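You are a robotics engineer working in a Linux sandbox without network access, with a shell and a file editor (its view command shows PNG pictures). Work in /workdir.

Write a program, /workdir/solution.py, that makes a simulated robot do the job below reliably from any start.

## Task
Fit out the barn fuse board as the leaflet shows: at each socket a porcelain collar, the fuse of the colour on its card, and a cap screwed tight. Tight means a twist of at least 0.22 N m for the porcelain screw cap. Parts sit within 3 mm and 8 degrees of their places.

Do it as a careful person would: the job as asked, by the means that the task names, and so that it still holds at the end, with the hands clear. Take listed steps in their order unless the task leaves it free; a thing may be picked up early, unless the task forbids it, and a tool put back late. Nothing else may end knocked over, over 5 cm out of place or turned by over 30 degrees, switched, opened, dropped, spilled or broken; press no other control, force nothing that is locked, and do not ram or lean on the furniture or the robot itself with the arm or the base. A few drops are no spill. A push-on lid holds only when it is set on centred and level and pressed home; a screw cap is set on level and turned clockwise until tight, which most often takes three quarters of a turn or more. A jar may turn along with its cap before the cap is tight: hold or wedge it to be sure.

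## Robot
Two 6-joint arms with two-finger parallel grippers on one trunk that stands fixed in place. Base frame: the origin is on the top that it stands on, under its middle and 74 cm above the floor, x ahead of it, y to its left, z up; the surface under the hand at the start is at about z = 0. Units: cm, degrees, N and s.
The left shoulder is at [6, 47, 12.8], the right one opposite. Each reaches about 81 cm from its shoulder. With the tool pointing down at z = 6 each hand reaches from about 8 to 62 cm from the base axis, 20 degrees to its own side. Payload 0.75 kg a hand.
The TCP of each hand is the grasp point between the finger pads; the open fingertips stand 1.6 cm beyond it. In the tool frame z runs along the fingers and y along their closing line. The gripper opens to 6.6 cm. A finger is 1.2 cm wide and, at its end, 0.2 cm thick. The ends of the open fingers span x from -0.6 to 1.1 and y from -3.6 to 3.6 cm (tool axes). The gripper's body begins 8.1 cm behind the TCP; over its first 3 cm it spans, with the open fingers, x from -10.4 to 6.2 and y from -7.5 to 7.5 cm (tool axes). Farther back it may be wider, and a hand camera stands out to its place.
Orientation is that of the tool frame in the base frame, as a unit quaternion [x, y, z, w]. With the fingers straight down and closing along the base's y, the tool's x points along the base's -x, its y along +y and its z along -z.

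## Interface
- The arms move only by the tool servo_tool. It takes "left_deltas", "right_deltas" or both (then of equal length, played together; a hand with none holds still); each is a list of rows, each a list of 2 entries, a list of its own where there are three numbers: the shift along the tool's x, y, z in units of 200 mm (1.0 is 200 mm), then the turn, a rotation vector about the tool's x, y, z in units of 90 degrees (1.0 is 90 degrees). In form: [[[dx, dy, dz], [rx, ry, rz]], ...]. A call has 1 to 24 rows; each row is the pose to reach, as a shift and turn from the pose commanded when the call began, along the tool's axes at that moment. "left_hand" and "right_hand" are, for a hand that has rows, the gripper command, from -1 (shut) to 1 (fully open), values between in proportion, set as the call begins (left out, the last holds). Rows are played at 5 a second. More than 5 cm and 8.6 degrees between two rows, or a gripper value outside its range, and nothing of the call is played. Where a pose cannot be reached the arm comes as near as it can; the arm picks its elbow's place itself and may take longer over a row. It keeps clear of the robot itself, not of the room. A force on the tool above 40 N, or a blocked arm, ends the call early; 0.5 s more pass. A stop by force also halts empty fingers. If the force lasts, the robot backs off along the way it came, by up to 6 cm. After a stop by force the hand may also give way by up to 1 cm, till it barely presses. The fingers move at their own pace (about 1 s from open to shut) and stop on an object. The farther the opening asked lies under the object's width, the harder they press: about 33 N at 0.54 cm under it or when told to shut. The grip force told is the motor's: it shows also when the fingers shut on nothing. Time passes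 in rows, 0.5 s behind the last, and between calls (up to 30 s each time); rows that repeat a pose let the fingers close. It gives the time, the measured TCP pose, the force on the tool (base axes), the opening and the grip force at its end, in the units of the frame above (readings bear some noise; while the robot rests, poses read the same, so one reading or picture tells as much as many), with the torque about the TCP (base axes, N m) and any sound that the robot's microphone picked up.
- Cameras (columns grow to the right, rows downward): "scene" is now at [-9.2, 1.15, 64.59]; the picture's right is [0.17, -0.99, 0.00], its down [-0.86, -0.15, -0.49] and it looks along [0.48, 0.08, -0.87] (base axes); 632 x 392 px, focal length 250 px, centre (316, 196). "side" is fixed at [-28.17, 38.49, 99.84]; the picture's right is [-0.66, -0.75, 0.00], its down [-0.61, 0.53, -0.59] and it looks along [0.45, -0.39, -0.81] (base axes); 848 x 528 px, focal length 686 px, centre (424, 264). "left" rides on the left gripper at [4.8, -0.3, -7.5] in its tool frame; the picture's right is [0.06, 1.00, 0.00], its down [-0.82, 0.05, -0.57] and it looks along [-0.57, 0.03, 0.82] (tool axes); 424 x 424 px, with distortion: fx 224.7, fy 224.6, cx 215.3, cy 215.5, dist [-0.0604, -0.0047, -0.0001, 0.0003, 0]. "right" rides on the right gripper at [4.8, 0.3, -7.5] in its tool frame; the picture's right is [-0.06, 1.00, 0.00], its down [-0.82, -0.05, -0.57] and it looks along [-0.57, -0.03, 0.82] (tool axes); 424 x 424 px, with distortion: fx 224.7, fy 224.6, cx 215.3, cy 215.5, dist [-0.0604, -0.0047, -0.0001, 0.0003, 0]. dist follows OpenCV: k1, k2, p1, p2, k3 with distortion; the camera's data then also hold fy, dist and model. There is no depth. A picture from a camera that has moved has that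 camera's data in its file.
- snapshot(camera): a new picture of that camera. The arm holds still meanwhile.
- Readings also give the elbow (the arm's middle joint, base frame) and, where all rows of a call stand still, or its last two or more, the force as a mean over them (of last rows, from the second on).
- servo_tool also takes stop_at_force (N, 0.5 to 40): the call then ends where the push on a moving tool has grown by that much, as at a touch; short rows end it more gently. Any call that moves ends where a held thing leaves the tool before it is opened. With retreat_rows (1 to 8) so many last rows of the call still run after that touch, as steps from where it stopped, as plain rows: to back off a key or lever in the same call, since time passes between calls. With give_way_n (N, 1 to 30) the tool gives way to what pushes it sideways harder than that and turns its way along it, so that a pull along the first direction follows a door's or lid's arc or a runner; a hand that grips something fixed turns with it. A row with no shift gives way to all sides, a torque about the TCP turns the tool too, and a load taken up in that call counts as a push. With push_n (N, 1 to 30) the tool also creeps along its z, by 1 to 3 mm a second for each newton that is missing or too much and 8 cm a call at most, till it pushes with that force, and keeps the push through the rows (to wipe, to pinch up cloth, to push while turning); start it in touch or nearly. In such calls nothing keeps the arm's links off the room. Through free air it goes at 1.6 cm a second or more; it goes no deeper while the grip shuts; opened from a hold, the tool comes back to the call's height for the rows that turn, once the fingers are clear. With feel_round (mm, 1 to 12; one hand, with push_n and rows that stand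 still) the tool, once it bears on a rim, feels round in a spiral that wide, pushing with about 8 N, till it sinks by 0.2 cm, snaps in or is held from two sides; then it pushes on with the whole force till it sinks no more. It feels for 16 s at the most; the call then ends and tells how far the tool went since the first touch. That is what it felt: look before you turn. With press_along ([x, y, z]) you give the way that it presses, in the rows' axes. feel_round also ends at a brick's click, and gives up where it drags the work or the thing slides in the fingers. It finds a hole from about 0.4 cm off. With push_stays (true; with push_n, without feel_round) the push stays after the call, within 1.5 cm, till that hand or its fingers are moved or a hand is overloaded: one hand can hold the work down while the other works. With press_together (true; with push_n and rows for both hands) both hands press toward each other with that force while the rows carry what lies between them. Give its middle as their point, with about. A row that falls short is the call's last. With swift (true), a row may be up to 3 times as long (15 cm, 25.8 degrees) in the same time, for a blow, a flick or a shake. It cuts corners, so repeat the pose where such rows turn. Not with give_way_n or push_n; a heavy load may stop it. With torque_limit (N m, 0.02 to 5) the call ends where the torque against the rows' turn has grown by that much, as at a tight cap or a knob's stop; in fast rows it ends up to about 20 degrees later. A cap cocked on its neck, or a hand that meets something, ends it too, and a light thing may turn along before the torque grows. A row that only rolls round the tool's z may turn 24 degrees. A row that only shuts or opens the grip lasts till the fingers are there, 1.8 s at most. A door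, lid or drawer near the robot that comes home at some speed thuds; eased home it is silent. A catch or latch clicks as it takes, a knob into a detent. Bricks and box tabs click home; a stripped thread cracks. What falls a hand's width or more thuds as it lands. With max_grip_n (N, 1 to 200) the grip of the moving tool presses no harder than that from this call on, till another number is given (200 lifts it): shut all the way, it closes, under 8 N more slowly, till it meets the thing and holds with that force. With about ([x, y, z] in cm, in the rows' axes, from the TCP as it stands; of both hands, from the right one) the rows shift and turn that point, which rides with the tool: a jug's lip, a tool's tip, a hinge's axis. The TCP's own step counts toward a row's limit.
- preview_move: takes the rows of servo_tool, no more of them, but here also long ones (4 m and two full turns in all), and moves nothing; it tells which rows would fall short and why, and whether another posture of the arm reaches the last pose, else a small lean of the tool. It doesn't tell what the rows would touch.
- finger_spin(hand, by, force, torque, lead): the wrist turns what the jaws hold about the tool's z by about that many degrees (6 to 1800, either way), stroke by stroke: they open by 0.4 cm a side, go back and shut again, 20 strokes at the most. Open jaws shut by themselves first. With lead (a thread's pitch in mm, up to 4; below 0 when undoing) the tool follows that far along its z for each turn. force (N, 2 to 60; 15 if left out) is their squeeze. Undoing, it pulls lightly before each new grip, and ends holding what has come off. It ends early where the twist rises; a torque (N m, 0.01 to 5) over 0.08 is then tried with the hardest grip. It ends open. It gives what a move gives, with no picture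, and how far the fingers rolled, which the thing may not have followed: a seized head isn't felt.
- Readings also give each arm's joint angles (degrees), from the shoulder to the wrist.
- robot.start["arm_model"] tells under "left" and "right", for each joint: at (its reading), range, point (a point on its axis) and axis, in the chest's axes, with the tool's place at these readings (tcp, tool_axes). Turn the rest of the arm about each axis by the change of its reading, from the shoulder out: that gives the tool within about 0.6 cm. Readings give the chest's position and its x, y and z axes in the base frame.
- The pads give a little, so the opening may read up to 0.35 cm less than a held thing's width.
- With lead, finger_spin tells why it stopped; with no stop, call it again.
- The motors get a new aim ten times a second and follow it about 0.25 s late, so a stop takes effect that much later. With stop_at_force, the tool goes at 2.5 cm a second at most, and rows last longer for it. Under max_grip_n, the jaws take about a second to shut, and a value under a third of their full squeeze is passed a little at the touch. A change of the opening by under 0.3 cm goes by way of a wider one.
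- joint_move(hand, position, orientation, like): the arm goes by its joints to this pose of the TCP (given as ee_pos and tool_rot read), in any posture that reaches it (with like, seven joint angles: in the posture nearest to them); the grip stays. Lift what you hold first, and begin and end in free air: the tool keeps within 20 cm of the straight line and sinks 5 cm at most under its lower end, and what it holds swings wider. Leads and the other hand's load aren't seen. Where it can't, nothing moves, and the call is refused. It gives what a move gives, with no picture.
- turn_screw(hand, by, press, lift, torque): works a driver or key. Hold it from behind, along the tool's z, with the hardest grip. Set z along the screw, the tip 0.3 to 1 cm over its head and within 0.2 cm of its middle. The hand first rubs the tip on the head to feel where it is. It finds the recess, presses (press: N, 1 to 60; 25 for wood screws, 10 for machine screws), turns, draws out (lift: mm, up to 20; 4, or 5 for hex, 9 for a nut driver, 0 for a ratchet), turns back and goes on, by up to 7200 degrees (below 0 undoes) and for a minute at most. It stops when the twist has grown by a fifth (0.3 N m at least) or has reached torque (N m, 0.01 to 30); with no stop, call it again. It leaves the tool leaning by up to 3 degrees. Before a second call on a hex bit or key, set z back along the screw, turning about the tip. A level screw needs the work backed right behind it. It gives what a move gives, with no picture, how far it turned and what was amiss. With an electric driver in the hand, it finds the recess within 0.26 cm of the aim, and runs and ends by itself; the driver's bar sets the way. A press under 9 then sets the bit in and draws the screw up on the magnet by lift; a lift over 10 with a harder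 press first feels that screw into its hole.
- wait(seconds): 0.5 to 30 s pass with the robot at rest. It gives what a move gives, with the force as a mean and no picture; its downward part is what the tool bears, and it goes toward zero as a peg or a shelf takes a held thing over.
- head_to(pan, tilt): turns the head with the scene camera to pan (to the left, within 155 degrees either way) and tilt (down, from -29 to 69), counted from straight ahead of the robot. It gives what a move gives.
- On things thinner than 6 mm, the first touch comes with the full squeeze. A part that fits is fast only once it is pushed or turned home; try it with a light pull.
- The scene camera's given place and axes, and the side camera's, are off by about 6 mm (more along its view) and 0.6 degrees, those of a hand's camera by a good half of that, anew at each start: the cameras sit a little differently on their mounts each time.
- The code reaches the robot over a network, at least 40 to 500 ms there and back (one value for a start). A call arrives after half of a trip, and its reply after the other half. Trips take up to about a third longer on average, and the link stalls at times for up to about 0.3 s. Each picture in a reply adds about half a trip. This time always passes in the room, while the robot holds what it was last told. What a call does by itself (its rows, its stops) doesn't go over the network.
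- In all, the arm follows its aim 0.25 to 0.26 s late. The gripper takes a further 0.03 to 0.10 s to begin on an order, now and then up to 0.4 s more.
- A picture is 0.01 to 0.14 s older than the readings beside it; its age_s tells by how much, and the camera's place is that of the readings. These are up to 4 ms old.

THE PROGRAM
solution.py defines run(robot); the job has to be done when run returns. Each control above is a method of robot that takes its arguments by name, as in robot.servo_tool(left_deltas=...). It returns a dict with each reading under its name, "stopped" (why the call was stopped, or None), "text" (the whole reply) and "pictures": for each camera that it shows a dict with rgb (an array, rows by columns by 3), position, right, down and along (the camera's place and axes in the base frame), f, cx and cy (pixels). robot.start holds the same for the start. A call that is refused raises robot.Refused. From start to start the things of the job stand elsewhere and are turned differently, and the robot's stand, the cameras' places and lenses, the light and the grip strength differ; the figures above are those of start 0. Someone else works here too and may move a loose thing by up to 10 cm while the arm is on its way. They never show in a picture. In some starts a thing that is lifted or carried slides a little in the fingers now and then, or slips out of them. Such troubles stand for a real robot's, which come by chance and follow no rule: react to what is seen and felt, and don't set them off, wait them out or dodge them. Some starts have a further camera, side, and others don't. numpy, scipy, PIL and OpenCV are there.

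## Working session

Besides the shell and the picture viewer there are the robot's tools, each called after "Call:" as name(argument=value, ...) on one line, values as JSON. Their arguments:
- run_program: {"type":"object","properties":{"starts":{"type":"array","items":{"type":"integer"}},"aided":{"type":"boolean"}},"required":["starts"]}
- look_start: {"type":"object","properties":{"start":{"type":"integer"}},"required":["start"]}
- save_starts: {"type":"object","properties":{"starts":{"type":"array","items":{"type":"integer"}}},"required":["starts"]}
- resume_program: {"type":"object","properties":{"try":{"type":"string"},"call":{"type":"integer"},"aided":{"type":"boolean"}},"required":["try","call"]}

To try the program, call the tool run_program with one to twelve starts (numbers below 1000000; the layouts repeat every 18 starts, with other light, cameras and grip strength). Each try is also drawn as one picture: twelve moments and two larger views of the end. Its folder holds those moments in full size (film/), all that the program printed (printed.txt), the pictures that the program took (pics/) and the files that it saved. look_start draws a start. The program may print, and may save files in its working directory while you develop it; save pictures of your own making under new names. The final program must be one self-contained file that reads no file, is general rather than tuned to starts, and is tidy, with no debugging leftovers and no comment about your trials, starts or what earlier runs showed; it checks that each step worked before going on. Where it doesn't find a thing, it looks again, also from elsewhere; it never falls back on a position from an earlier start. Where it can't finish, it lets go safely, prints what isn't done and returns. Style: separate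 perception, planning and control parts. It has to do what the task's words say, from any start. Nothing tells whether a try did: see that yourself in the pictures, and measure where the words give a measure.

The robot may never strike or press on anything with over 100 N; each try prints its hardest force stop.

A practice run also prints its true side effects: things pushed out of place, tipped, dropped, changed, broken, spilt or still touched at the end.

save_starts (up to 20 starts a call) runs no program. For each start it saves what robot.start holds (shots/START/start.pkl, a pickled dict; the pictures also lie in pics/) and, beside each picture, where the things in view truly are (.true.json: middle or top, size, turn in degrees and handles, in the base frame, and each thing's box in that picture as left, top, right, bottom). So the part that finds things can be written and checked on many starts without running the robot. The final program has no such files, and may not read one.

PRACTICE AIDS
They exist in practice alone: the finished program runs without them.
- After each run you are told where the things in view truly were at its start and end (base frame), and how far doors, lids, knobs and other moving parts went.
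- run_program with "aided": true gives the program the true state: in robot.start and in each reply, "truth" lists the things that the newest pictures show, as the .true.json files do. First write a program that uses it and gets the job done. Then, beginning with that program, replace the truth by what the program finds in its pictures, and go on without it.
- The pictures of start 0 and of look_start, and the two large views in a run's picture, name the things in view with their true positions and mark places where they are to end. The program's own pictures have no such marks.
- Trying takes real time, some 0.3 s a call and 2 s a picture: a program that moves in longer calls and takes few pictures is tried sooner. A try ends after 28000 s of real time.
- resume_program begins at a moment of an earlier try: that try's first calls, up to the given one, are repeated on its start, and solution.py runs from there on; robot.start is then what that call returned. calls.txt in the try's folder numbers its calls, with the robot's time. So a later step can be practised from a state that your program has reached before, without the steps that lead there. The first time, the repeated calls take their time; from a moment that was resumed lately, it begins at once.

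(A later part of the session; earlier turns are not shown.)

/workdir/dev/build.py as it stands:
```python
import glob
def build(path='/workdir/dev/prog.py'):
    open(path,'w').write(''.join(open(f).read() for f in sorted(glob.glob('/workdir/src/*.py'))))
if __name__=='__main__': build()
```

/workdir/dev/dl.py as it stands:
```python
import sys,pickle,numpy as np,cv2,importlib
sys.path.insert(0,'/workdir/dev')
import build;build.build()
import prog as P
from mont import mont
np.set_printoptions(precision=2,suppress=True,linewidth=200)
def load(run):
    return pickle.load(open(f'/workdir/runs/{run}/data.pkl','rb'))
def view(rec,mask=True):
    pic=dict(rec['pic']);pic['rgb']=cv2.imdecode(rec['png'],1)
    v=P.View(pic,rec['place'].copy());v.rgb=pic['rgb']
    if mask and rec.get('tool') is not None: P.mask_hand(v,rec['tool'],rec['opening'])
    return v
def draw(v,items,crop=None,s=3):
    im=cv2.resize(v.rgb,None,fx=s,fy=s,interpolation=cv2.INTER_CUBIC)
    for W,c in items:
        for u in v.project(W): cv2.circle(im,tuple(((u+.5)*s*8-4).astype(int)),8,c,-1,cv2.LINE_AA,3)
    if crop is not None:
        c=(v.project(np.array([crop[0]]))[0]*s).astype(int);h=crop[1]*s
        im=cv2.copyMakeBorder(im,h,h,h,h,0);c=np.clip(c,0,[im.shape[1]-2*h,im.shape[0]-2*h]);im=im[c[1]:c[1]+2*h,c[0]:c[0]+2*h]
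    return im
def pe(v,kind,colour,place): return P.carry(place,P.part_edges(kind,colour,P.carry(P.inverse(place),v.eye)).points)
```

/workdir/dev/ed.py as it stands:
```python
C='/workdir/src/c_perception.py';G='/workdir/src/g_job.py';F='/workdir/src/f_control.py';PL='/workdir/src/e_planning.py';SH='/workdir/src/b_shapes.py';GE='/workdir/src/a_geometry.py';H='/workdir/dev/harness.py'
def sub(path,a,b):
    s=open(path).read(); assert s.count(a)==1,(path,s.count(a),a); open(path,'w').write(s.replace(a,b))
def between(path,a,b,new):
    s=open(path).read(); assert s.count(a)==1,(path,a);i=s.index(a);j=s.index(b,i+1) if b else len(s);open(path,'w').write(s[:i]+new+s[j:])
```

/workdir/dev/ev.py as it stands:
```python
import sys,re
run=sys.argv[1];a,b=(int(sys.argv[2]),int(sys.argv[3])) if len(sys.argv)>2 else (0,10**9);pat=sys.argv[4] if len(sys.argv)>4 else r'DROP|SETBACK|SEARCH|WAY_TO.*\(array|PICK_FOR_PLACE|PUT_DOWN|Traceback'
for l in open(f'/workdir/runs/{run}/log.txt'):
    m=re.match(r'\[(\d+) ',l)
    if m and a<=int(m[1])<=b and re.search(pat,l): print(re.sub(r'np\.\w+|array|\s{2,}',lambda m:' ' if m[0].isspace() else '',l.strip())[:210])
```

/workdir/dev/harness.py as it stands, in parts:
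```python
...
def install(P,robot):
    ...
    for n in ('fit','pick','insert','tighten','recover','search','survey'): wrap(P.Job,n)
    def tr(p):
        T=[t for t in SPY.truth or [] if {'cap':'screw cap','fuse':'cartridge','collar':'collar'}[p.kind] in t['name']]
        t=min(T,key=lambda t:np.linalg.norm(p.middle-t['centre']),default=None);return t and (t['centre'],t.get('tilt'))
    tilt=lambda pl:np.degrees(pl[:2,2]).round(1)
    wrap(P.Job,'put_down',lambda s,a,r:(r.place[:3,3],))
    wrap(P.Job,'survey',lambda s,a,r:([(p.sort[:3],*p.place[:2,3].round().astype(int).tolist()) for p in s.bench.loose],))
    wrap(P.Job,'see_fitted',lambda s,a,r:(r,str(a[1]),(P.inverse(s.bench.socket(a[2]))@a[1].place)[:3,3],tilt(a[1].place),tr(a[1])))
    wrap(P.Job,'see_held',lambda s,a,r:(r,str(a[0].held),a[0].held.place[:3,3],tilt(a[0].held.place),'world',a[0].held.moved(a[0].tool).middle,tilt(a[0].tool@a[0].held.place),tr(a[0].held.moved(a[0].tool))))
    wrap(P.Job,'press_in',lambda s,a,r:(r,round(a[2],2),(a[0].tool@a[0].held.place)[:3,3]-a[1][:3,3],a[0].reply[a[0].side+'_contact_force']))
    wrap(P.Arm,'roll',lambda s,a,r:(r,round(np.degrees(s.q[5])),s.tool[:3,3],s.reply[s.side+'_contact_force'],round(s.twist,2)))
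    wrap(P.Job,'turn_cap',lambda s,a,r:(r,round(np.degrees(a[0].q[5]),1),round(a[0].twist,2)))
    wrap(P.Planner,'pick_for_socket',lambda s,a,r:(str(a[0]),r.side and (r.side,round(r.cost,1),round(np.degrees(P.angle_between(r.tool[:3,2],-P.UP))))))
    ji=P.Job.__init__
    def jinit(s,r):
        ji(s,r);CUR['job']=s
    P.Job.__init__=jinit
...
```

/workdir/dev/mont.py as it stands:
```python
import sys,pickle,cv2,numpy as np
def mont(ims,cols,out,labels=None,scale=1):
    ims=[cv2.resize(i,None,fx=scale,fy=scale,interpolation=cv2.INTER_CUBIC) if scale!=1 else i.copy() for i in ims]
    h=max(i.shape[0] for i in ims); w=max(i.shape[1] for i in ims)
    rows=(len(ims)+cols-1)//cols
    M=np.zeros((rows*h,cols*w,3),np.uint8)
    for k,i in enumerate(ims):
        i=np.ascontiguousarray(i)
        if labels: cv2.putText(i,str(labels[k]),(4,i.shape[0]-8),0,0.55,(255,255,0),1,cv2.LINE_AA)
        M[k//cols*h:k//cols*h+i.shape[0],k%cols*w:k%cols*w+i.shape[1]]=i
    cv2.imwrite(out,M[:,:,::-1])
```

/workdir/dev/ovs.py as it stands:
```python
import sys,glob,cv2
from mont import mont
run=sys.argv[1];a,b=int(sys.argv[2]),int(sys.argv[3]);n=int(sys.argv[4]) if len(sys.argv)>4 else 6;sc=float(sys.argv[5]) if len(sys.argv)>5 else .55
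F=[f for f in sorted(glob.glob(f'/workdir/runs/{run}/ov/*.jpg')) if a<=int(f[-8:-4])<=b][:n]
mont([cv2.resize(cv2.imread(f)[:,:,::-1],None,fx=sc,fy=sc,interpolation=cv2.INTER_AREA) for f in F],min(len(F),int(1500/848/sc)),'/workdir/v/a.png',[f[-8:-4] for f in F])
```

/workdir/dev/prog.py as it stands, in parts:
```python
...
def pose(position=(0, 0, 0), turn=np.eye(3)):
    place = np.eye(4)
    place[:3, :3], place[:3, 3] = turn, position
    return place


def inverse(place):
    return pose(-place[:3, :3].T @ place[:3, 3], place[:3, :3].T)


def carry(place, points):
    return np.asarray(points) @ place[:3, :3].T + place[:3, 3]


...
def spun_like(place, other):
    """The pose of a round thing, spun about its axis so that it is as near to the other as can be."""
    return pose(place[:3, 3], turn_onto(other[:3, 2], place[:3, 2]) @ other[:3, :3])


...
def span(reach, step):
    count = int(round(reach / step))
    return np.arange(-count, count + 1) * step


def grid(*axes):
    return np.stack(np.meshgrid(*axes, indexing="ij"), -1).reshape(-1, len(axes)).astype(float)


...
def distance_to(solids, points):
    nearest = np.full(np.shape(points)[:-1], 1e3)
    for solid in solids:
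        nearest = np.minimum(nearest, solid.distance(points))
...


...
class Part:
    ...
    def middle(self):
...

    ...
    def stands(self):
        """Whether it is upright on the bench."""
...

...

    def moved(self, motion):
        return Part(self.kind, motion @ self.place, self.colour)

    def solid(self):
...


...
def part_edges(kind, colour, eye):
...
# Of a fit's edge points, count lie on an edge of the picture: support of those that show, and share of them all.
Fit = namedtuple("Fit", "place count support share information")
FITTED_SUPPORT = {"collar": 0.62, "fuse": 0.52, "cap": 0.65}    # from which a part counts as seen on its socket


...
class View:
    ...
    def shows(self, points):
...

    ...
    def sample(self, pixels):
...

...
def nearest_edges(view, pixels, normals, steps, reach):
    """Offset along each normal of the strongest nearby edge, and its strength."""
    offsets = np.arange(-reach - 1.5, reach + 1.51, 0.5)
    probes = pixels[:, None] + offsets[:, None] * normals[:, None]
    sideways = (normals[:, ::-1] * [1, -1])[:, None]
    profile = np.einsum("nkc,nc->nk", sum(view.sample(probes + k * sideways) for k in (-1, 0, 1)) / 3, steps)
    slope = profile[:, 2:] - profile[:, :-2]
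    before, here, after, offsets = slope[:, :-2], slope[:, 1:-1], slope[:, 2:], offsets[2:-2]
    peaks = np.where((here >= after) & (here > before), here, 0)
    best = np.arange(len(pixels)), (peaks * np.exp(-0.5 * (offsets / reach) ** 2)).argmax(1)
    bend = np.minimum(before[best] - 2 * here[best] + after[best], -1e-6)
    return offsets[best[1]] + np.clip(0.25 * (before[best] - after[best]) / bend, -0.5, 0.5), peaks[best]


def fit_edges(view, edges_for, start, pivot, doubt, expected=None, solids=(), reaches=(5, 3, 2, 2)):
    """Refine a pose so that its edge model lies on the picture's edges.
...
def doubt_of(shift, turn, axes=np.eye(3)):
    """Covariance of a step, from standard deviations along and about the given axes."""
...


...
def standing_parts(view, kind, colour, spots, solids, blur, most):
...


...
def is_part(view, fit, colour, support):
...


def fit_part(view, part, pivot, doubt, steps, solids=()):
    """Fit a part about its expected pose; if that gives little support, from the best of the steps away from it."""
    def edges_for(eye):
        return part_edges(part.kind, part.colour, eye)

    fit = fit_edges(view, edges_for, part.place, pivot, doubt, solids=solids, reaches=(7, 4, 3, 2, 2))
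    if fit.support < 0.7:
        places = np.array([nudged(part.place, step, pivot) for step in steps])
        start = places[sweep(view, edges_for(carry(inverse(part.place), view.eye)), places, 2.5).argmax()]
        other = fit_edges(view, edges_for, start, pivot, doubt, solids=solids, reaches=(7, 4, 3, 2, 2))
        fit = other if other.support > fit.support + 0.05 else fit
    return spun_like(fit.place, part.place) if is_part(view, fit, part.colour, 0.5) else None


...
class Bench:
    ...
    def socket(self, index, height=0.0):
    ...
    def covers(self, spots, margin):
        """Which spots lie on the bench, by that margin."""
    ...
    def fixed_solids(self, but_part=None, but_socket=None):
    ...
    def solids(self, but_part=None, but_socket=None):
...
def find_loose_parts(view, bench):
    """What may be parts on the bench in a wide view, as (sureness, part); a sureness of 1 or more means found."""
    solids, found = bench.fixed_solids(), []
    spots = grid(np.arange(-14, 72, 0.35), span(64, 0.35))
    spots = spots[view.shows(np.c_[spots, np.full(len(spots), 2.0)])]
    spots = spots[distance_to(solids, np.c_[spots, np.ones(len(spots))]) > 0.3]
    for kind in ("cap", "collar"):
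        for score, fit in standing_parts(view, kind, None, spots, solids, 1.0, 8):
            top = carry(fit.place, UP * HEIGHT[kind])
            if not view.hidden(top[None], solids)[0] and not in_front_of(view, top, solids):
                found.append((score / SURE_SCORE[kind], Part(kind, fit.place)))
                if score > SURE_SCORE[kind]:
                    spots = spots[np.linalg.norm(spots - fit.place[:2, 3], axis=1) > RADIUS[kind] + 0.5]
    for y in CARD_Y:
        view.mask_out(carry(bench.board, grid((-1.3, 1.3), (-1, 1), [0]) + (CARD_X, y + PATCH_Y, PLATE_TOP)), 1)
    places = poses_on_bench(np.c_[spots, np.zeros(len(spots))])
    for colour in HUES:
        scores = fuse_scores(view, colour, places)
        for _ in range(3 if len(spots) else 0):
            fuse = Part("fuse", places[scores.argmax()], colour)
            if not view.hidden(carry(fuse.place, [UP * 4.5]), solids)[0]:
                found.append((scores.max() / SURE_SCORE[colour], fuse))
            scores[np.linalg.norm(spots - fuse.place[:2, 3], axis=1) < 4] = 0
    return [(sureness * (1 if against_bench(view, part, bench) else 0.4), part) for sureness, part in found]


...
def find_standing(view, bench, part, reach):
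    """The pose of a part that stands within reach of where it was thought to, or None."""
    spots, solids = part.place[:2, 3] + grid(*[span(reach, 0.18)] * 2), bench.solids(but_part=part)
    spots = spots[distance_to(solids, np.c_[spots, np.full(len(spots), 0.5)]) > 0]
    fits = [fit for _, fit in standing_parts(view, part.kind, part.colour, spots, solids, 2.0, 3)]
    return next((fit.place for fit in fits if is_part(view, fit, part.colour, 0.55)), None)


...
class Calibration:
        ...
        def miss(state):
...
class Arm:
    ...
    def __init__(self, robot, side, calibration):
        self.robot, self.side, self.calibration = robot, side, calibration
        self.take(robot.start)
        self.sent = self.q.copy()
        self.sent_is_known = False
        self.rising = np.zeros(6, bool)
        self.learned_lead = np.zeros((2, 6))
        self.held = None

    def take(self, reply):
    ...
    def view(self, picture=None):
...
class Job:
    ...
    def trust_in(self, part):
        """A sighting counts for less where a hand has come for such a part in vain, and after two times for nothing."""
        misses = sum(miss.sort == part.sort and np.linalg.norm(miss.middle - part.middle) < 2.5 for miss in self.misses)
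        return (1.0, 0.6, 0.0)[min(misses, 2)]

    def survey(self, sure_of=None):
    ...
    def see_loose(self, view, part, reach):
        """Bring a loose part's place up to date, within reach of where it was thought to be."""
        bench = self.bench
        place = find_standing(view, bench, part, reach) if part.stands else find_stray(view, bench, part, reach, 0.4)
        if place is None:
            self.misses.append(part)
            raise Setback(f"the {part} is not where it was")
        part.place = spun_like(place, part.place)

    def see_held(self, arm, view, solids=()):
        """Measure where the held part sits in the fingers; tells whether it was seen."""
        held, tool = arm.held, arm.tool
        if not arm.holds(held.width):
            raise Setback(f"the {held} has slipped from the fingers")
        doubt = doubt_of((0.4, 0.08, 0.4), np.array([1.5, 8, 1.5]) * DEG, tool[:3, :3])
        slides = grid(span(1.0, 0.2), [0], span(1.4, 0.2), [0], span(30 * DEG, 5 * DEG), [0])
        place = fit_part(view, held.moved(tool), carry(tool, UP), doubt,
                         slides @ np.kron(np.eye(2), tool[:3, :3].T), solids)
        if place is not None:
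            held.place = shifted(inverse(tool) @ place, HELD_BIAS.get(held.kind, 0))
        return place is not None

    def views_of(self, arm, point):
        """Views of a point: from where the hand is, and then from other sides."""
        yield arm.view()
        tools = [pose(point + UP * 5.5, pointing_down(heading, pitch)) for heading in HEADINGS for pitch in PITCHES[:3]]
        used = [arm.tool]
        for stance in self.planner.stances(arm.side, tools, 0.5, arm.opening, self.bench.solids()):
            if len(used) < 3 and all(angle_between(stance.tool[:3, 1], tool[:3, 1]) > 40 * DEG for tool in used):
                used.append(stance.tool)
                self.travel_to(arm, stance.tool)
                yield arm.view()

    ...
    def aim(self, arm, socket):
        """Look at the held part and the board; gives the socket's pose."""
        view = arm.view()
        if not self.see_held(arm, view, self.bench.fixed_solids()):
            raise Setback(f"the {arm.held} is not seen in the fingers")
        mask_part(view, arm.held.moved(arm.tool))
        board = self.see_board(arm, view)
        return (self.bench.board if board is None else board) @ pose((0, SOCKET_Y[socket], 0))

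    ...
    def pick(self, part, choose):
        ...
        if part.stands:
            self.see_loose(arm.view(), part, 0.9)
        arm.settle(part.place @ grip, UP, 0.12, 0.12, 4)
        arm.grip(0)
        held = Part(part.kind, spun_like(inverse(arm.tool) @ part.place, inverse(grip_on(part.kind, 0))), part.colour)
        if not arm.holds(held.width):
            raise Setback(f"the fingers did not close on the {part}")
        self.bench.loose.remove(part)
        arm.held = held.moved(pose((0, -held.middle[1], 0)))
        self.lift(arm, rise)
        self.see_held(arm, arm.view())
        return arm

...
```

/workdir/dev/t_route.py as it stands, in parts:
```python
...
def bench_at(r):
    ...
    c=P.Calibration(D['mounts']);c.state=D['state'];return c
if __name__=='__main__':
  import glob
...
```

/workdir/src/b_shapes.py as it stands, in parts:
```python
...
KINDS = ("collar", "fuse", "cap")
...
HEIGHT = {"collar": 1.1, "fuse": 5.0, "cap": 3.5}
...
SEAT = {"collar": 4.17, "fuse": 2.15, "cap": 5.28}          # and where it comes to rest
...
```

View /workdir/v/a.png

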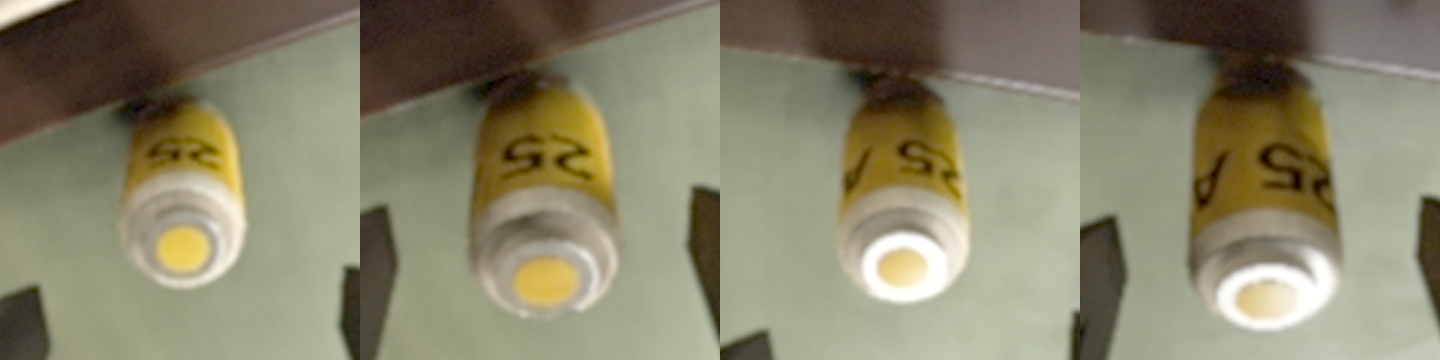

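```bash
cd /workdir/dev; python - <<'E'
from ed import *
sub(C,'''    """Offset along each normal of the strongest nearby edge, and its strength."""''','''    """Offset along each normal of the strongest nearby edge, and its strength; in shade a fainter edge will do."""''')
sub(C,'''    profile = np.einsum("nkc,nc->nk", sum(view.sample(probes + k * sideways) for k in (-1, 0, 1)) / 3, steps)
''','''    colours = sum(view.sample(probes + k * sideways) for k in (-1, 0, 1)) / 3
    profile, light = np.einsum("nkc,nc->nk", colours, steps), np.clip(colours.mean((1, 2)) / 80, SHADE, 1)
''')
sub(C,"-0.5, 0.5), peaks[best]\n","-0.5, 0.5), peaks[best] / light\n")
sub(C,'''Fit = namedtuple("Fit", "place count support share information")
''','''Fit = namedtuple("Fit", "place count support share information")
SHADE = 0.45
''')
E
cat > t_marg2.py <<'E'
from t_route import *
import glob,collections,sys
from multiprocessing import Pool
def one(run):
    D=load(run);out=[];rng=np.random.default_rng(0);R=[r for r in D['data'] if r['side']!='scene' and r.get('bench')]
    for r in R:
        B=bench_at(r);who=r['caller']
        for sh in (1.0,0.45):
            P.SHADE=sh;v=view(r);rng=np.random.default_rng(r['n'])
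            if who=='pick' and not r['held'] and r['fits'] and len(r['fits'])<=3:
                f=max(r['fits'],key=lambda f:f[2]);pl=v.place@f[1]
                p=min(B.loose,key=lambda p:np.linalg.norm(p.place[:3,3]-pl[:3,3]),default=None)
                if f[2]<.45 or p is None or not p.stands: continue
                sol=B.solids(but_part=p);sp=pl[:2,3]+P.grid(*[P.span(.9,.18)]*2)
                F=P.standing_parts(v,p.kind,p.colour,sp,sol,2.,1);out.append(('loose',p.sort,sh,F[0][1].support if F else 0,run,r['n']))
                sp=pl[:2,3]+P.grid(*[P.span(9,.3)]*2);sp=sp[(np.linalg.norm(sp-pl[:2,3],axis=1)>4.5)&(P.distance_to(sol,np.c_[sp,np.full(len(sp),.5)])>0)&v.shows(np.c_[sp,np.full(len(sp),2)])]
                sp=sp[P.distance_to([o.solid() for o in B.loose],np.c_[sp,np.full(len(sp),.5)])>2.5]
                if len(sp):
                    F=[f for _,f in P.standing_parts(v,p.kind,p.colour,sp,sol,2.,3) if P.is_part(v,f,p.colour,0)];out.append(('loose-false',p.sort,sh,max([f.support for f in F],default=0),run,r['n']))
            elif r['held'] and who in('pick','aim') and r['fits'] and r['fits'][0][0]=='fit_part':
                k,c,_=r['held'];f=max((f for f in r['fits'] if f[0]=='fit_part'),key=lambda f:f[2]);pl=v.place@f[1];t=r['tool']
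                g=P.fit_edges(v,lambda e:P.part_edges(k,c,e),pl,P.carry(t,P.UP),P.doubt_of((.4,.08,.4),np.array([1.5,8,1.5])*P.DEG,t[:3,:3]),solids=B.fixed_solids() if who=='aim' else (),reaches=(4,3,2,2))
                if f[2]>.3: out.append(('held',c or k,sh,g.support,run,r['n']))
            elif who in('views_of','tighten') and r['fits']:
                f=max(r['fits'],key=lambda f:f[2]);pl=v.place@f[1];loc=P.inverse(B.board)@pl;s=int(np.abs(P.SOCKET_Y-loc[1,3]).argmin())
                k='fuse' if loc[2,3]<3 else 'cap' if len(r['fits'])>1 else 'collar';c=B.colours[s] if k=='fuse' else None
                sol=B.solids(but_part=B.fitted[s].get(k))
                g=P.fit_edges(v,lambda e:P.part_edges(k,c,e),pl,P.carry(pl,P.UP*.8*P.HEIGHT[k]),P.doubt_of((.12,.12,.15),P.DEG),solids=sol,reaches=(4,3,2,2))
                out.append(('fitted',c or k,sh,g.support,run,r['n']))
                if who=='views_of' and k!='cap':
                    k2=P.KINDS[P.KINDS.index(k)+1];c2=B.colours[s] if k2=='fuse' else None
                    sol2=B.solids()+[P.Part(k,pl).solid()]
                    gs=[P.fit_edges(v,lambda e:P.part_edges(k2,c2,e),B.socket(s,h),P.carry(B.socket(s,h),P.UP*.8*P.HEIGHT[k2]),P.doubt_of((.12,.12,.15),P.DEG),solids=sol2,reaches=(4,3,2,2)) for h in (np.linspace(4.2,5.28,5) if k2=='cap' else [P.SEAT[k2]])]
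                    out.append(('fitted-false',c2 or k2,sh,max([g.support for g in gs if g.count>=22],default=0),run,r['n']))
    return out
if __name__=='__main__':
    runs=[r.split('/')[-1] for p in sys.argv[1:] for r in sorted(glob.glob(f'/workdir/runs/{p}_*'))]
    O=sum(Pool(2).map(one,runs),[]);G=collections.defaultdict(list)
    for a,b,sh,x,run,n in O: G[a,b,sh].append((round(float(x),2),run[:3]+'_'+run[9:],n))
    for k in sorted(G):
        L=sorted(G[k],reverse='false' in k[0]);print(k,len(L),'med',np.median([x[0] for x in L]).round(2),L[:3])
E
time OMP_NUM_THREADS=1 OPENBLAS_NUM_THREADS=1 python t_marg2.py 020
```

```text
('fitted', 'blue', 0.45) 11 med 0.88 [(0.79, '020_48', 207), (0.79, '020_55', 200), (0.83, '020_52', 198)]
('fitted', 'blue', 1.0) 11 med 0.84 [(0.79, '020_55', 200), (0.81, '020_47', 209), (0.81, '020_48', 207)]
('fitted', 'cap', 0.45) 264 med 0.92 [(0.74, '020_46', 334), (0.74, '020_52', 441), (0.75, '020_48', 413)]
('fitted', 'cap', 1.0) 264 med 0.92 [(0.74, '020_46', 334), (0.74, '020_52', 441), (0.75, '020_48', 413)]
('fitted', 'collar', 0.45) 48 med 0.83 [(0.72, '020_45', 99), (0.74, '020_48', 113), (0.76, '020_49', 145)]
('fitted', 'collar', 1.0) 48 med 0.83 [(0.72, '020_45', 99), (0.74, '020_50', 64), (0.75, '020_51', 112)]
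('fitted', 'green', 0.45) 11 med 0.86 [(0.8, '020_46', 220), (0.82, '020_47', 228), (0.82, '020_52', 218)]
('fitted', 'green', 1.0) 11 med 0.83 [(0.79, '020_44', 240), (0.8, '020_46', 220), (0.8, '020_52', 218)]
('fitted', 'red', 0.45) 11 med 0.84 [(0.74, '020_49', 196), (0.83, '020_55', 265), (0.84, '020_44', 197)]
('fitted', 'red', 1.0) 11 med 0.84 [(0.71, '020_49', 196), (0.75, '020_55', 265), (0.79, '020_45', 190)]
('fitted', 'yellow', 0.45) 11 med 0.89 [(0.84, '020_47', 162), (0.85, '020_49', 172), (0.88, '020_45', 166)]
('fitted', 'yellow', 1.0) 11 med 0.86 [(0.78, '020_47', 162), (0.8, '020_50', 158), (0.83, '020_46', 154)]
('fitted-false', 'blue', 0.45) 12 med 0.0 [(0.0, '020_55', 127), (0.0, '020_54', 107), (0.0, '020_53', 118)]
('fitted-false', 'blue', 1.0) 12 med 0.0 [(0.0, '020_55', 127), (0.0, '020_54', 107), (0.0, '020_53', 118)]
('fitted-false', 'cap', 0.45) 44 med 0.45 [(0.58, '020_54', 152), (0.53, '020_53', 162), (0.52, '020_45', 190)]
('fitted-false', 'cap', 1.0) 44 med 0.44 [(0.57, '020_54', 152), (0.54, '020_53', 162), (0.52, '020_45', 190)]
('fitted-false', 'green', 0.45) 12 med 0.0 [(0.0, '020_55', 148), (0.0, '020_54', 128), (0.0, '020_53', 137)]
('fitted-false', 'green', 1.0) 12 med 0.0 [(0.0, '020_55', 148), (0.0, '020_54', 128), (0.0, '020_53', 137)]
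('fitted-false', 'red', 0.45) 12 med 0.0 [(0.35, '020_54', 88), (0.0, '020_55', 101), (0.0, '020_53', 90)]
('fitted-false', 'red', 1.0) 12 med 0.0 [(0.0, '020_55', 101), (0.0, '020_54', 88), (0.0, '020_53', 90)]
('fitted-false', 'yellow', 0.45) 12 med 0.0 [(0.0, '020_55', 81), (0.0, '020_54', 62), (0.0, '020_53', 65)]
('fitted-false', 'yellow', 1.0) 12 med 0.0 [(0.0, '020_55', 81), (0.0, '020_54', 62), (0.0, '020_53', 65)]
('held', 'blue', 0.45) 33 med 1.0 [(0.95, '020_52', 186), (0.97, '020_47', 197), (0.97, '020_55', 188)]
('held', 'blue', 1.0) 33 med 1.0 [(0.95, '020_52', 186), (0.97, '020_47', 197), (0.97, '020_55', 188)]
('held', 'cap', 0.45) 132 med 0.92 [(0.54, '020_45', 330), (0.59, '020_45', 333), (0.62, '020_49', 261)]
('held', 'cap', 1.0) 132 med 0.91 [(0.54, '020_45', 330), (0.59, '020_45', 333), (0.62, '020_49', 261)]
('held', 'collar', 0.45) 146 med 0.84 [(0.65, '020_50', 52), (0.72, '020_45', 85), (0.73, '020_50', 50)]
('held', 'collar', 1.0) 146 med 0.84 [(0.67, '020_50', 52), (0.71, '020_50', 50), (0.72, '020_45', 85)]
('held', 'green', 0.45) 33 med 0.98 [(0.89, '020_55', 164), (0.95, '020_44', 228), (0.96, '020_45', 203)]
('held', 'green', 1.0) 33 med 0.98 [(0.88, '020_55', 164), (0.96, '020_45', 203), (0.96, '020_45', 204)]
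('held', 'red', 0.45) 33 med 0.99 [(0.86, '020_52', 165), (0.93, '020_55', 251), (0.94, '020_53', 215)]
('held', 'red', 1.0) 33 med 0.99 [(0.84, '020_52', 165), (0.93, '020_55', 251), (0.94, '020_52', 169)]
('held', 'yellow', 0.45) 33 med 0.99 [(0.78, '020_55', 231), (0.84, '020_50', 148), (0.85, '020_50', 146)]
('held', 'yellow', 1.0) 33 med 0.99 [(0.78, '020_55', 231), (0.84, '020_50', 148), (0.85, '020_50', 146)]
('loose', 'blue', 0.45) 22 med 0.94 [(0.9, '020_55', 181), (0.91, '020_49', 222), (0.91, '020_52', 179)]
('loose', 'blue', 1.0) 22 med 0.94 [(0.9, '020_55', 181), (0.91, '020_47', 190), (0.91, '020_47', 193)]
('loose', 'cap', 0.45) 88 med 0.97 [(0.88, '020_45', 484), (0.88, '020_48', 311), (0.88, '020_49', 328)]
('loose', 'cap', 1.0) 88 med 0.97 [(0.86, '020_46', 462), (0.88, '020_45', 484), (0.88, '020_48', 311)]
('loose', 'collar', 0.45) 96 med 0.88 [(0.77, '020_45', 77), (0.79, '020_52', 89), (0.8, '020_52', 112)]
('loose', 'collar', 1.0) 96 med 0.88 [(0.77, '020_45', 77), (0.79, '020_52', 89), (0.8, '020_52', 112)]
('loose', 'green', 0.45) 22 med 0.92 [(0.86, '020_54', 175), (0.87, '020_48', 209), (0.87, '020_54', 178)]
('loose', 'green', 1.0) 22 med 0.89 [(0.86, '020_46', 201), (0.86, '020_46', 204), (0.86, '020_48', 209)]
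('loose', 'red', 0.45) 22 med 0.94 [(0.88, '020_52', 158), (0.9, '020_54', 154), (0.92, '020_49', 176)]
('loose', 'red', 1.0) 22 med 0.94 [(0.83, '020_52', 158), (0.86, '020_47', 166), (0.9, '020_49', 176)]
('loose', 'yellow', 0.45) 28 med 0.94 [(0.64, '020_51', 159), (0.66, '020_51', 156), (0.73, '020_51', 144)]
('loose', 'yellow', 1.0) 28 med 0.94 [(0.47, '020_51', 159), (0.52, '020_51', 144), (0.6, '020_51', 156)]
('loose-false', 'blue', 0.45) 22 med 0.0 [(0.0, '020_55', 184), (0.0, '020_55', 181), (0.0, '020_54', 197)]
('loose-false', 'blue', 1.0) 22 med 0.0 [(0.0, '020_55', 184), (0.0, '020_55', 181), (0.0, '020_54', 197)]
('loose-false', 'cap', 0.45) 88 med 0.0 [(0.42, '020_55', 355), (0.37, '020_53', 396), (0.0, '020_55', 501)]
('loose-false', 'cap', 1.0) 88 med 0.0 [(0.0, '020_55', 501), (0.0, '020_55', 498), (0.0, '020_55', 427)]
('loose-false', 'collar', 0.45) 96 med 0.0 [(0.38, '020_46', 43), (0.31, '020_49', 48), (0.27, '020_53', 68)]
('loose-false', 'collar', 1.0) 96 med 0.0 [(0.37, '020_53', 44), (0.27, '020_53', 68), (0.0, '020_55', 132)]
('loose-false', 'green', 0.45) 22 med 0.0 [(0.0, '020_55', 156), (0.0, '020_55', 153), (0.0, '020_54', 178)]
('loose-false', 'green', 1.0) 22 med 0.0 [(0.0, '020_55', 156), (0.0, '020_55', 153), (0.0, '020_54', 178)]
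('loose-false', 'red', 0.45) 22 med 0.0 [(0.32, '020_55', 247), (0.0, '020_55', 244), (0.0, '020_54', 157)]
('loose-false', 'red', 1.0) 22 med 0.0 [(0.32, '020_55', 247), (0.31, '020_52', 161), (0.0, '020_55', 244)]
('loose-false', 'yellow', 0.45) 28 med 0.0 [(0.42, '020_50', 142), (0.28, '020_50', 138), (0.0, '020_55', 227)]
('loose-false', 'yellow', 1.0) 28 med 0.0 [(0.43, '020_50', 142), (0.28, '020_50', 138), (0.0, '020_55', 227)]
real	2m13.853s
user	3m39.479s
sys	0m22.990s
```

```bash
cd /workdir/dev; python ev.py 020_start45 322 340 'fit |SEE_|STEP|PRESS'; python ev.py 020_start49 255 268 'fit |SEE_|STEP|PRESS';  python ovs.py 020_start45 324 340 6
```

```text
[324 689s] fit likely_parts sup 0.92 n 60 [0.03 0. 0.09] [-0. -0. 0.]
[324 689s] SEE_LOOSE cap [ 25.79 -35.27 1.84] [-0. 0. 1.] ([26.2, -35.3, 1.7], 0)
[328 695s] fit fit_part sup 0.98 n 46 [ 0.03 0.03 -0. ] [0.1 0. 0. ]
[328 695s] SEE_HELD True cap [-0.04 0.02 3.38] [ 0. -0.3] world [ 25.61 -35.45 5.11] [ 0.4 -0.2] ([26.1, -35.5, 5.0], 1)
[328 695s] STEP insert right 1
[330 701s] fit fit_part sup 0.54 n 25 [-0.03 0.01 0.04] [1. 0.3 0. ]
[330 701s] fit fit_part sup 0.57 n 26 [-0.92 -0.24 1.2 ] [ 4.9 -14.1 0.1]
[330 701s] SEE_HELD True cap [-0.01 0.08 3.34] [ 0. -1.3] world [24.37 3.64 10.67] [ 0. -1.] ([24.9, 3.5, 10.8], 0)
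[330 701s] fit see_board sup 1.00 n 265 [-0.03 0.03 -0.02] [ 0. -0.6 0. ]
[333 704s] fit fit_part sup 0.59 n 27 [-0.02 0. 0.03] [ 0.2 -0.1 0. ]
[333 704s] fit fit_part sup 0.42 n 21 [-0.2 -0.06 0.45] [ 1.4 -2.8 -0. ]
[333 704s] SEE_HELD True cap [0. 0.1 3.31] [ 0.1 -1.6] world [24.49 3.76 9.43] [-0.2 -0. ] ([25.1, 3.6, 9.5], 1)
[333 704s] fit see_board sup 0.99 n 246 [-0.04 0.04 -0.02] [ 0. -0.6 0. ]
[335 708s] PRESS_IN True 6.5 [-0.03 -0.18 6.14] [2.3, 5.4, 2.1]
[336 711s] PRESS_IN True 5.28 [-0.15 0.02 5.29] [3.8, 10.2, 12.5]
[340 716s] fit fit_on_socket sup 0.97 n 61 [-0.08 0.03 0.9 ] [-0.1 0.1 0. ]
[340 716s] fit fit_on_socket sup 0.97 n 61 [-0.09 0.03 0.65] [-0.1 0. 0. ]
[340 716s] fit fit_on_socket sup 0.97 n 61 [-0.1 0.02 0.4 ] [-0.1 -0.1 0. ]
[340 716s] fit fit_on_socket sup 0.97 n 61 [-0.11 0.02 0.15] [-0.1 -0.1 0. ]
[340 716s] fit fit_on_socket sup 0.98 n 62 [-0.12 0.02 -0.09] [-0.3 -0.2 0. ]
[340 716s] SEE_FITTED True cap [-0.11 0. 5.19] [-0.2 0.3] ([25.0, 3.7, 7.0], 0)
[340 716s] STEP tighten 1
[259 523s] fit fit_part sup 0.90 n 46 [ 0.02 -0.16 0.14] [-0.2 0.3 0. ]
[259 523s] SEE_HELD True cap [ 0.77 -0.01 3.36] [-21.2 0.1] world [ 8.94 -17.76 4.96] [0.3 0.4] ([8.5, -17.9, 5.2], 0)
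[259 523s] STEP insert left 0
[261 529s] fit fit_part sup 0.62 n 31 [-0.17 0.03 0.19] [-1.5 -5.7 -0. ]
[261 529s] fit fit_part sup 0.62 n 31 [ 0.13 -0.05 -0.13] [ 1. 4. -0.]
[261 529s] SEE_HELD True cap [ 0.61 -0.02 3.19] [-15.6 0.2] world [30.36 16.26 10.49] [-5.6 1.6] ([30.1, 16.3, 10.4], 0)
[261 529s] fit see_board sup 0.98 n 160 [-0.02 0.02 0.07] [ 0.3 -0.1 0.1]
[264 532s] fit fit_part sup 0.86 n 44 [ 0.1 -0.01 -0.21] [1.7 6. 0. ]
[264 532s] SEE_HELD True cap [ 0.8 -0. 3.34] [-21.5 0. ] world [30.4 16.13 9.33] [ 6.1 -1.9] ([30.1, 16.2, 9.4], 6)
[264 532s] fit see_board sup 0.99 n 167 [-0.03 -0.01 0.09] [ 0.3 -0.3 0.1]
```

View /workdir/v/a.png

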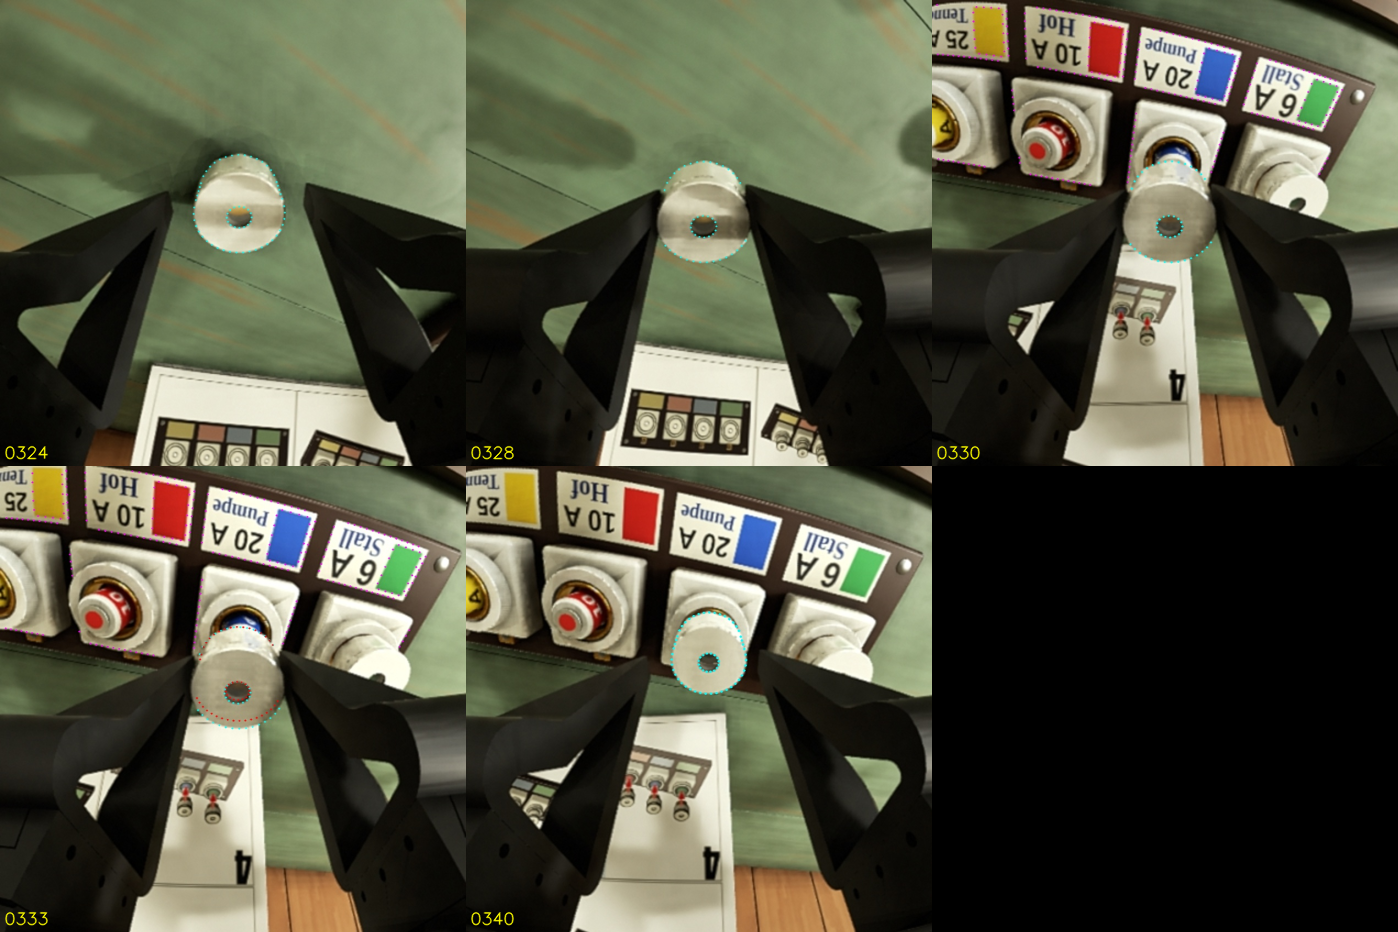

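```bash
cd /workdir/dev; python - <<'E'
from ed import *
sub(C,'''SHADE = 0.45
''','')
sub(C,"np.clip(colours.mean((1, 2)) / 80, SHADE, 1)","np.clip(colours.mean((1, 2)) / 80, 0.45, 1)")
sub(C,"if is_part(view, fit, part.colour, 0.55)), None)","if is_part(view, fit, part.colour, 0.5)), None)")
sub(C,'''    spots = spots[view.shows(np.c_[spots, np.full(len(spots), 2.0)])]
''','''    spots = spots[view.shows(np.c_[spots, np.full(len(spots), 2.0)]) & bench.covers(spots, 3)]
''')
sub(F,'''        self.held = None
''','''        self.held = None        # the part in the fingers, in the tool frame
        self.unseen = 0         # looks in a row that did not make it out
''')
sub(SH,'''    def moved(self, motion):''','''    def matches(self, other):
        """Whether both are of one sort and at about one spot."""
        return self.sort == other.sort and np.linalg.norm(self.middle - other.middle) < 2.5

    def moved(self, motion):''')
sub(G,'''        misses = sum(miss.sort == part.sort and np.linalg.norm(miss.middle - part.middle) < 2.5 for miss in self.misses)
        return (1.0, 0.6, 0.0)[min(misses, 2)]
''','''        return (1.0, 0.6, 0.0)[min(2, sum(map(part.matches, self.misses)))]
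''')
sub(G,'''        part.place = spun_like(place, part.place)

''','''        part.place = spun_like(place, part.place)
        self.misses = [miss for miss in self.misses if not part.matches(miss)]

''')
sub(G,'''        """Measure where the held part sits in the fingers; tells whether it was seen."""''','''        """Measure where the held part sits in the fingers; if it is not made out, the last measure stands."""''')
sub(G,'''        return place is not None

    def views_of''','''        arm.unseen = arm.unseen + 1 if place is None else 0

    def views_of''')
sub(G,'''        if not self.see_held(arm, view, self.bench.fixed_solids()):
''','''        self.see_held(arm, view, self.bench.fixed_solids())
        if arm.unseen > 3:
''')
sub(G,"        arm.held = held.moved(pose((0, -held.middle[1], 0)))\n","        arm.held, arm.unseen = held.moved(pose((0, -held.middle[1], 0))), 0\n")
sub(H,"lambda s,a,r:(r,str(a[0].held)","lambda s,a,r:(not a[0].unseen,str(a[0].held)")
E
python build.py; cat stats.py; python stats.py 020; python ev.py 020_start55 225 262 'SETBACK|SEARCH|SEE_|STEP|grip|PUT'
```

```text
import sys,re,glob,numpy as np
np.set_printoptions(precision=2,suppress=True,linewidth=200)
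def nums(s): return [float(x) for x in re.findall(r'-?\d+\.?\d*(?:e-?\d+)?',s)]
for f in sorted(glob.glob(f'/workdir/runs/{sys.argv[1]}_*/log.txt')):
    L=open(f).read().split('\n');out=[];cur=None;slides=[];tw=[]
    for i,l in enumerate(L):
        if 'STEP pick' in l: first=None
        if 'STEP insert' in l: cur=dict(n0=int(nums(l)[0]),pi=[],fit=[])
        if 'SEE_HELD' in l:
            m=re.search(r'SEE_HELD ([a-z ]+) \[(.*?)\] \[(.*?)\]',l);v=np.array(nums(m[2])+nums(m[3]));name=m[1]
            if first is None: first=v
            d=v-first
            if np.abs(d[:3]).max()>.25 or np.abs(d[3:]).max()>3.5: slides.append((l.split(']')[0],name,d));first=v
        if cur and 'PRESS_IN' in l:
            k=0
            while ' move ' in L[i-1-k]: k+=1
            cur['pi'].append('T' if 'True' in l else 'F');cur['n1']=int(nums(l)[0])
        if cur and 'SEE_FITTED' in l:
            cur['fit'].append('y' if 'True' in l else 'n')
            if len(cur['fit'])==2 or 'STEP' in L[i+1]:
                out.append(f"{name.split()[-1][:3]}{abs(first[3]):.0f}:{cur['n1']-cur['n0']}{''.join(cur['pi'])}{''.join(cur['fit'])}");cur=None
        if 'TURN_CAP True' in l: tw.append(nums(l)[-1])
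    print(f.split('/')[-2],*out,'tw',tw)
    for s in slides: print('    slide',*s)
    for l in L:
        if 'SETBACK' in l or ('REPLY' in l and 'torque grew' not in l): print('   ',l[:170])
[227 424s] SEE_LOOSE yellow fuse [21.65 -4.27 2.5 ] [-0. -0. 1.] ([20.9, -4.5, 2.5], 0)
[229 428s] grip 0 -> 2.0 33.1
[231 430s] SEE_HELD True yellow fuse [0.26 0.02 5.05] [-0.3 -0.5] world [21.5 -4.35 5.8 ] [0.8 0.1] ([20.8, -4.5, 5.8], 1)
[231 430s] STEP insert right 3
[233 434s] SEE_HELD True yellow fuse [0.25 0.02 5.07] [-0.3 -0.5] world [ 41.07 -10.91 9.07] [-0.3 -0.1] ([40.2, -11.3, 9.0], 0)
[235 436s] SEE_HELD True yellow fuse [0.25 0.02 5.06] [-0.2 -0.5] world [ 40.82 -10.74 8.34] [-0.3 -0.3] ([40.0, -11.1, 8.3], 0)
[240 445s] grip 3.4000000000000004 -> 3.42 0.0
[242 447s] SEE_FITTED True yellow fuse [0.03 0.04 2.22] [ 0.5 -0.4] ([40.0, -11.1, 4.7], 0)
[242 447s] STEP fit fuse 2
[242 447s] STEP pick ('red fuse', ([53.9, -6.6, 2.5]))
[244 451s] SEE_LOOSE red fuse [53.6 -6.77 2.5 ] [-0. -0. 1.] ([52.8, -7.1, 2.5], 0)
[247 455s] SEE_LOOSE red fuse [53.6 -6.83 2.5 ] [0. 0. 1.] ([52.8, -7.1, 2.5], 0)
[249 459s] grip 0 -> 2.05 33.0
[251 460s] SEE_HELD True red fuse [1.68 0.05 4.93] [-21.4 -1. ] world [53.63 -6.79 5.57] [ 1. -0.1] ([52.8, -7.2, 5.6], 1)
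[251 460s] STEP insert right 2
[253 464s] SEE_HELD True red fuse [1.71 0.06 4.95] [-21.7 -1.1] world [40.47 -3.15 9.1 ] [ 0.5 -0. ] ([39.6, -3.5, 9.2], 0)
[256 466s] SEE_HELD True red fuse [1.7 0.06 4.94] [-21.7 -1.1] world [40.83 -3.41 8.28] [-0.2 -0.4] ([40.0, -3.8, 8.4], 1)Traceback (most recent call last):
  File "/workdir/dev/stats.py", line 10, in <module>
    m=re.search(r'SEE_HELD ([a-z ]+) \[(.*?)\] \[(.*?)\]',l);v=np.array(nums(m[2])+nums(m[3]));name=m[1]
                                                                             ~^^^
TypeError: 'NoneType' object is not subscriptable
```

```bash
cd /workdir/dev; sed -i "s/SEE_HELD (\[a-z \]+)/SEE_HELD (?:True |False )?([a-z ]+)/" stats.py; python stats.py 020; python ev.py 020_start55 200 227 'SETBACK|SEARCH|SEE_|STEP|grip|PUT'
```

```text
020_start44 col22:11TTy col1:7TTy col0:11TTy col1:6TTy fus1:9TTy fus0:8TTy fus0:7TTy fus0:8TTy cap0:7TTy cap12:9TTy cap0:11TTy cap0:9TTy tw [0.49, 0.45, 0.46, 0.43]
    [73 193s] SETBACK ('the collar is not where it was',) ['g', 'pick', 'g', 'see_loose']
020_start45 col13:11TTy col1:13TTy col0:7TTy col1:7TTy fus0:7TTy fus0:10TTy fus0:7TTy fus0:6TTy cap21:10TTy cap0:8TTy cap0:10TTy cap0:7TTy tw [0.44, 0.45, 0.42, 0.46]
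    slide [203 417s green fuse [ 0.    0.02  0.81 -0.1  -0.4 ]
020_start46 col12:8TTy col0:10TTy col1:9TTy col1:8TTy fus12:8TTy fus0:7TTy fus0:10TTy fus0:8TTy cap4:6TTy cap22:10TTy cap0:12TTy cap0:10TTy tw [0.45, 0.48, 0.43, 0.44]
    slide [238 428s cap [ 0.18  0.    0.32 -3.8   0.1 ]
020_start47 col28:11TTy col12:11TTy col0:7TTy col1:11TTy fus29:8TTy fus0:8TTy fus0:8TTy fus0:6TTy cap21:10TTy cap22:12TTy cap0:8TTy cap0:8TTy tw [0.49, 0.44, 0.47, 0.47]
020_start48 col12:11TTy col0:7TTy col1:12TTy col0:9TTy fus22:7TTy fus0:10TTy fus0:8TTy fus0:10TTy cap21:11TTy cap0:8TTy cap0:7TTy cap0:11TTy tw [0.42, 0.42, 0.5, 0.56]
020_start49 col12:13TTy col1:10TTy col0:10TTy col1:7TTy fus12:8TTy fus0:9TTy fus12:7TTy fus0:9TTy cap22:11TTy cap21:11TTy cap1:8TTy cap0:7TTy tw [0.47, 0.47, 0.46, 0.45]
    slide [261 529s cap [-0.16 -0.01 -0.17  5.6   0.1 ]
    slide [264 532s cap [ 0.19  0.02  0.15 -5.9  -0.2 ]
    [118 246s] SETBACK ('the collar is not where it was',) ['g', 'pick', 'g', 'see_loose']
    [472 1076s] REPLY servo_tool None ["left hand out of reach, approached as far as the arm can: row 1 (row 1: the arm can't take that pose from this posture; short by 0.0 c
020_start50 col28:10TTy col22:7TTy col1:8TTy col0:8TTy fus35:8TTy fus22:10TTy fus12:10TTy fus1:11TTy cap0:12TTy cap0:7TTy cap0:6TTy cap0:6TTy tw [0.44, 0.48, 0.45, 0.43]
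    [387 804s] REPLY servo_tool None ["right hand out of reach, approached as far as the arm can: row 1 (row 1: the arm can't take that pose from this posture; short by 0.0 c
020_start51 col21:6TTy col13:10TTy col0:10TTy col0:8TTy tw []
    [144 304s] SETBACK ('the yellow fuse is not where it was',) ['g', 'pick', 'g', 'see_loose']
    [159 352s] SETBACK ('the yellow fuse is not where it was',) ['g', 'pick', 'g', 'see_loose']
    [238 632s] SETBACK ('the yellow fuse is not where it was',) ['g', 'pick', 'g', 'see_loose']
    [315 884s] SETBACK ('the yellow fuse is not where it was',) ['g', 'pick', 'g', 'see_loose']
    [347 979s] SETBACK ('the yellow fuse is not where it was',) ['g', 'pick', 'g', 'see_loose']
020_start52 col32:10TTy col12:7TTy col3:7TTy col1:10TTy fus0:8TTy fus0:6TTy fus0:8TTy fus22:6TTy cap29:9TTy cap21:10TTy cap0:8TTy cap1:10TTy tw [0.44, 0.46, 0.49, 0.45]
    slide [59 142s collar [ 0.18  0.    0.25 -3.7   0.  ]
    slide [98 203s collar [ 0.03 -0.02  0.29 -2.4  -0.4 ]
020_start53 col28:10TTy col12:11TTy col0:11TTy col0:6TTy fus0:8TTy fus0:10TTy fus0:7TTy fus12:11TTy cap28:12TTy cap22:12TTy cap0:8TTy cap0:6TTy tw [0.51, 0.47, 0.44, 0.43]
    slide [198 375s yellow fuse [-0.01 -0.01  0.28 -0.1   0.3 ]
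020_start54 col1:8TTy col1:11TTy col1:6TTy col1:7TTy fus1:7TTy fus0:6TTy fus0:6TTy fus0:6TTy cap21:8TTy cap12:9TTy cap0:12TTy cap0:6TTy tw [0.45, 0.44, 0.47, 0.46]
020_start55 col38:25TFTTy col12:7TTy col1:13TTy col12:8TTy fus29:11TTy fus0:8TTy fus0:7TTy fus21:10TTy cap21:10TTy cap21:7TTy cap0:8TTy cap0:9TTy tw [0.46, 0.46, 0.46, 0.46]
    slide [66 156s collar [ 0.14  0.04 -0.08 -9.2  -1.5 ]
    [212 390s] SETBACK ('the yellow fuse has slipped from the fingers',) ['g', 'pick', 'g', 'see_held']
    [213 390s] REPLY servo_tool stopped in row 1 (right hand): the held thing left the tool; the commanded pose is now the measured one ["right joints allow a turn about the 
[200 366s] SEE_FITTED True blue fuse [0.01 0.06 2.2 ] [ 0.1 -0.7] ([40.0, 3.6, 4.7], 0)
[200 366s] STEP fit fuse 3
[200 366s] STEP pick ('yellow fuse', ([21.7, -4.2, 2.5]))
[205 381s] SEE_LOOSE yellow fuse [22.09 -4.19 2.43] [ 0. -0. 1.] ([21.4, -4.4, 2.5], 0)
[208 384s] SEE_LOOSE yellow fuse [22.09 -4.25 2.47] [-0. -0. 1.] ([21.4, -4.4, 2.5], 0)
[210 388s] grip 0 -> 2.03 32.6
[212 390s] SETBACK ('the yellow fuse has slipped from the fingers',) ['g', 'pick', 'g', 'see_held']
[212 390s] STEP recover
[213 390s] grip 0 -> 0.0 25.6
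[214 393s] STEP search ('yellow fuse', ([22.2, -4.3, 5.8]))
[217 396s] SEARCH yellow fuse [22.15 -4.34 5.81] -> (([21.6 , -4.25, 2.48]), ([0., 0., 1.]), ([20.9, -4.5, 2.5], 0))
[217 396s] STEP survey ('yellow fuse', ([21.6, -4.2, 2.5]))
[221 409s] STEP fit fuse 3
[221 409s] STEP pick ('yellow fuse', ([21.6, -4.2, 2.5]))
[224 421s] SEE_LOOSE yellow fuse [21.65 -4.25 2.48] [-0. -0. 1.] ([20.9, -4.5, 2.5], 0)
[227 424s] SEE_LOOSE yellow fuse [21.65 -4.27 2.5 ] [-0. -0. 1.] ([20.9, -4.5, 2.5], 0)
```

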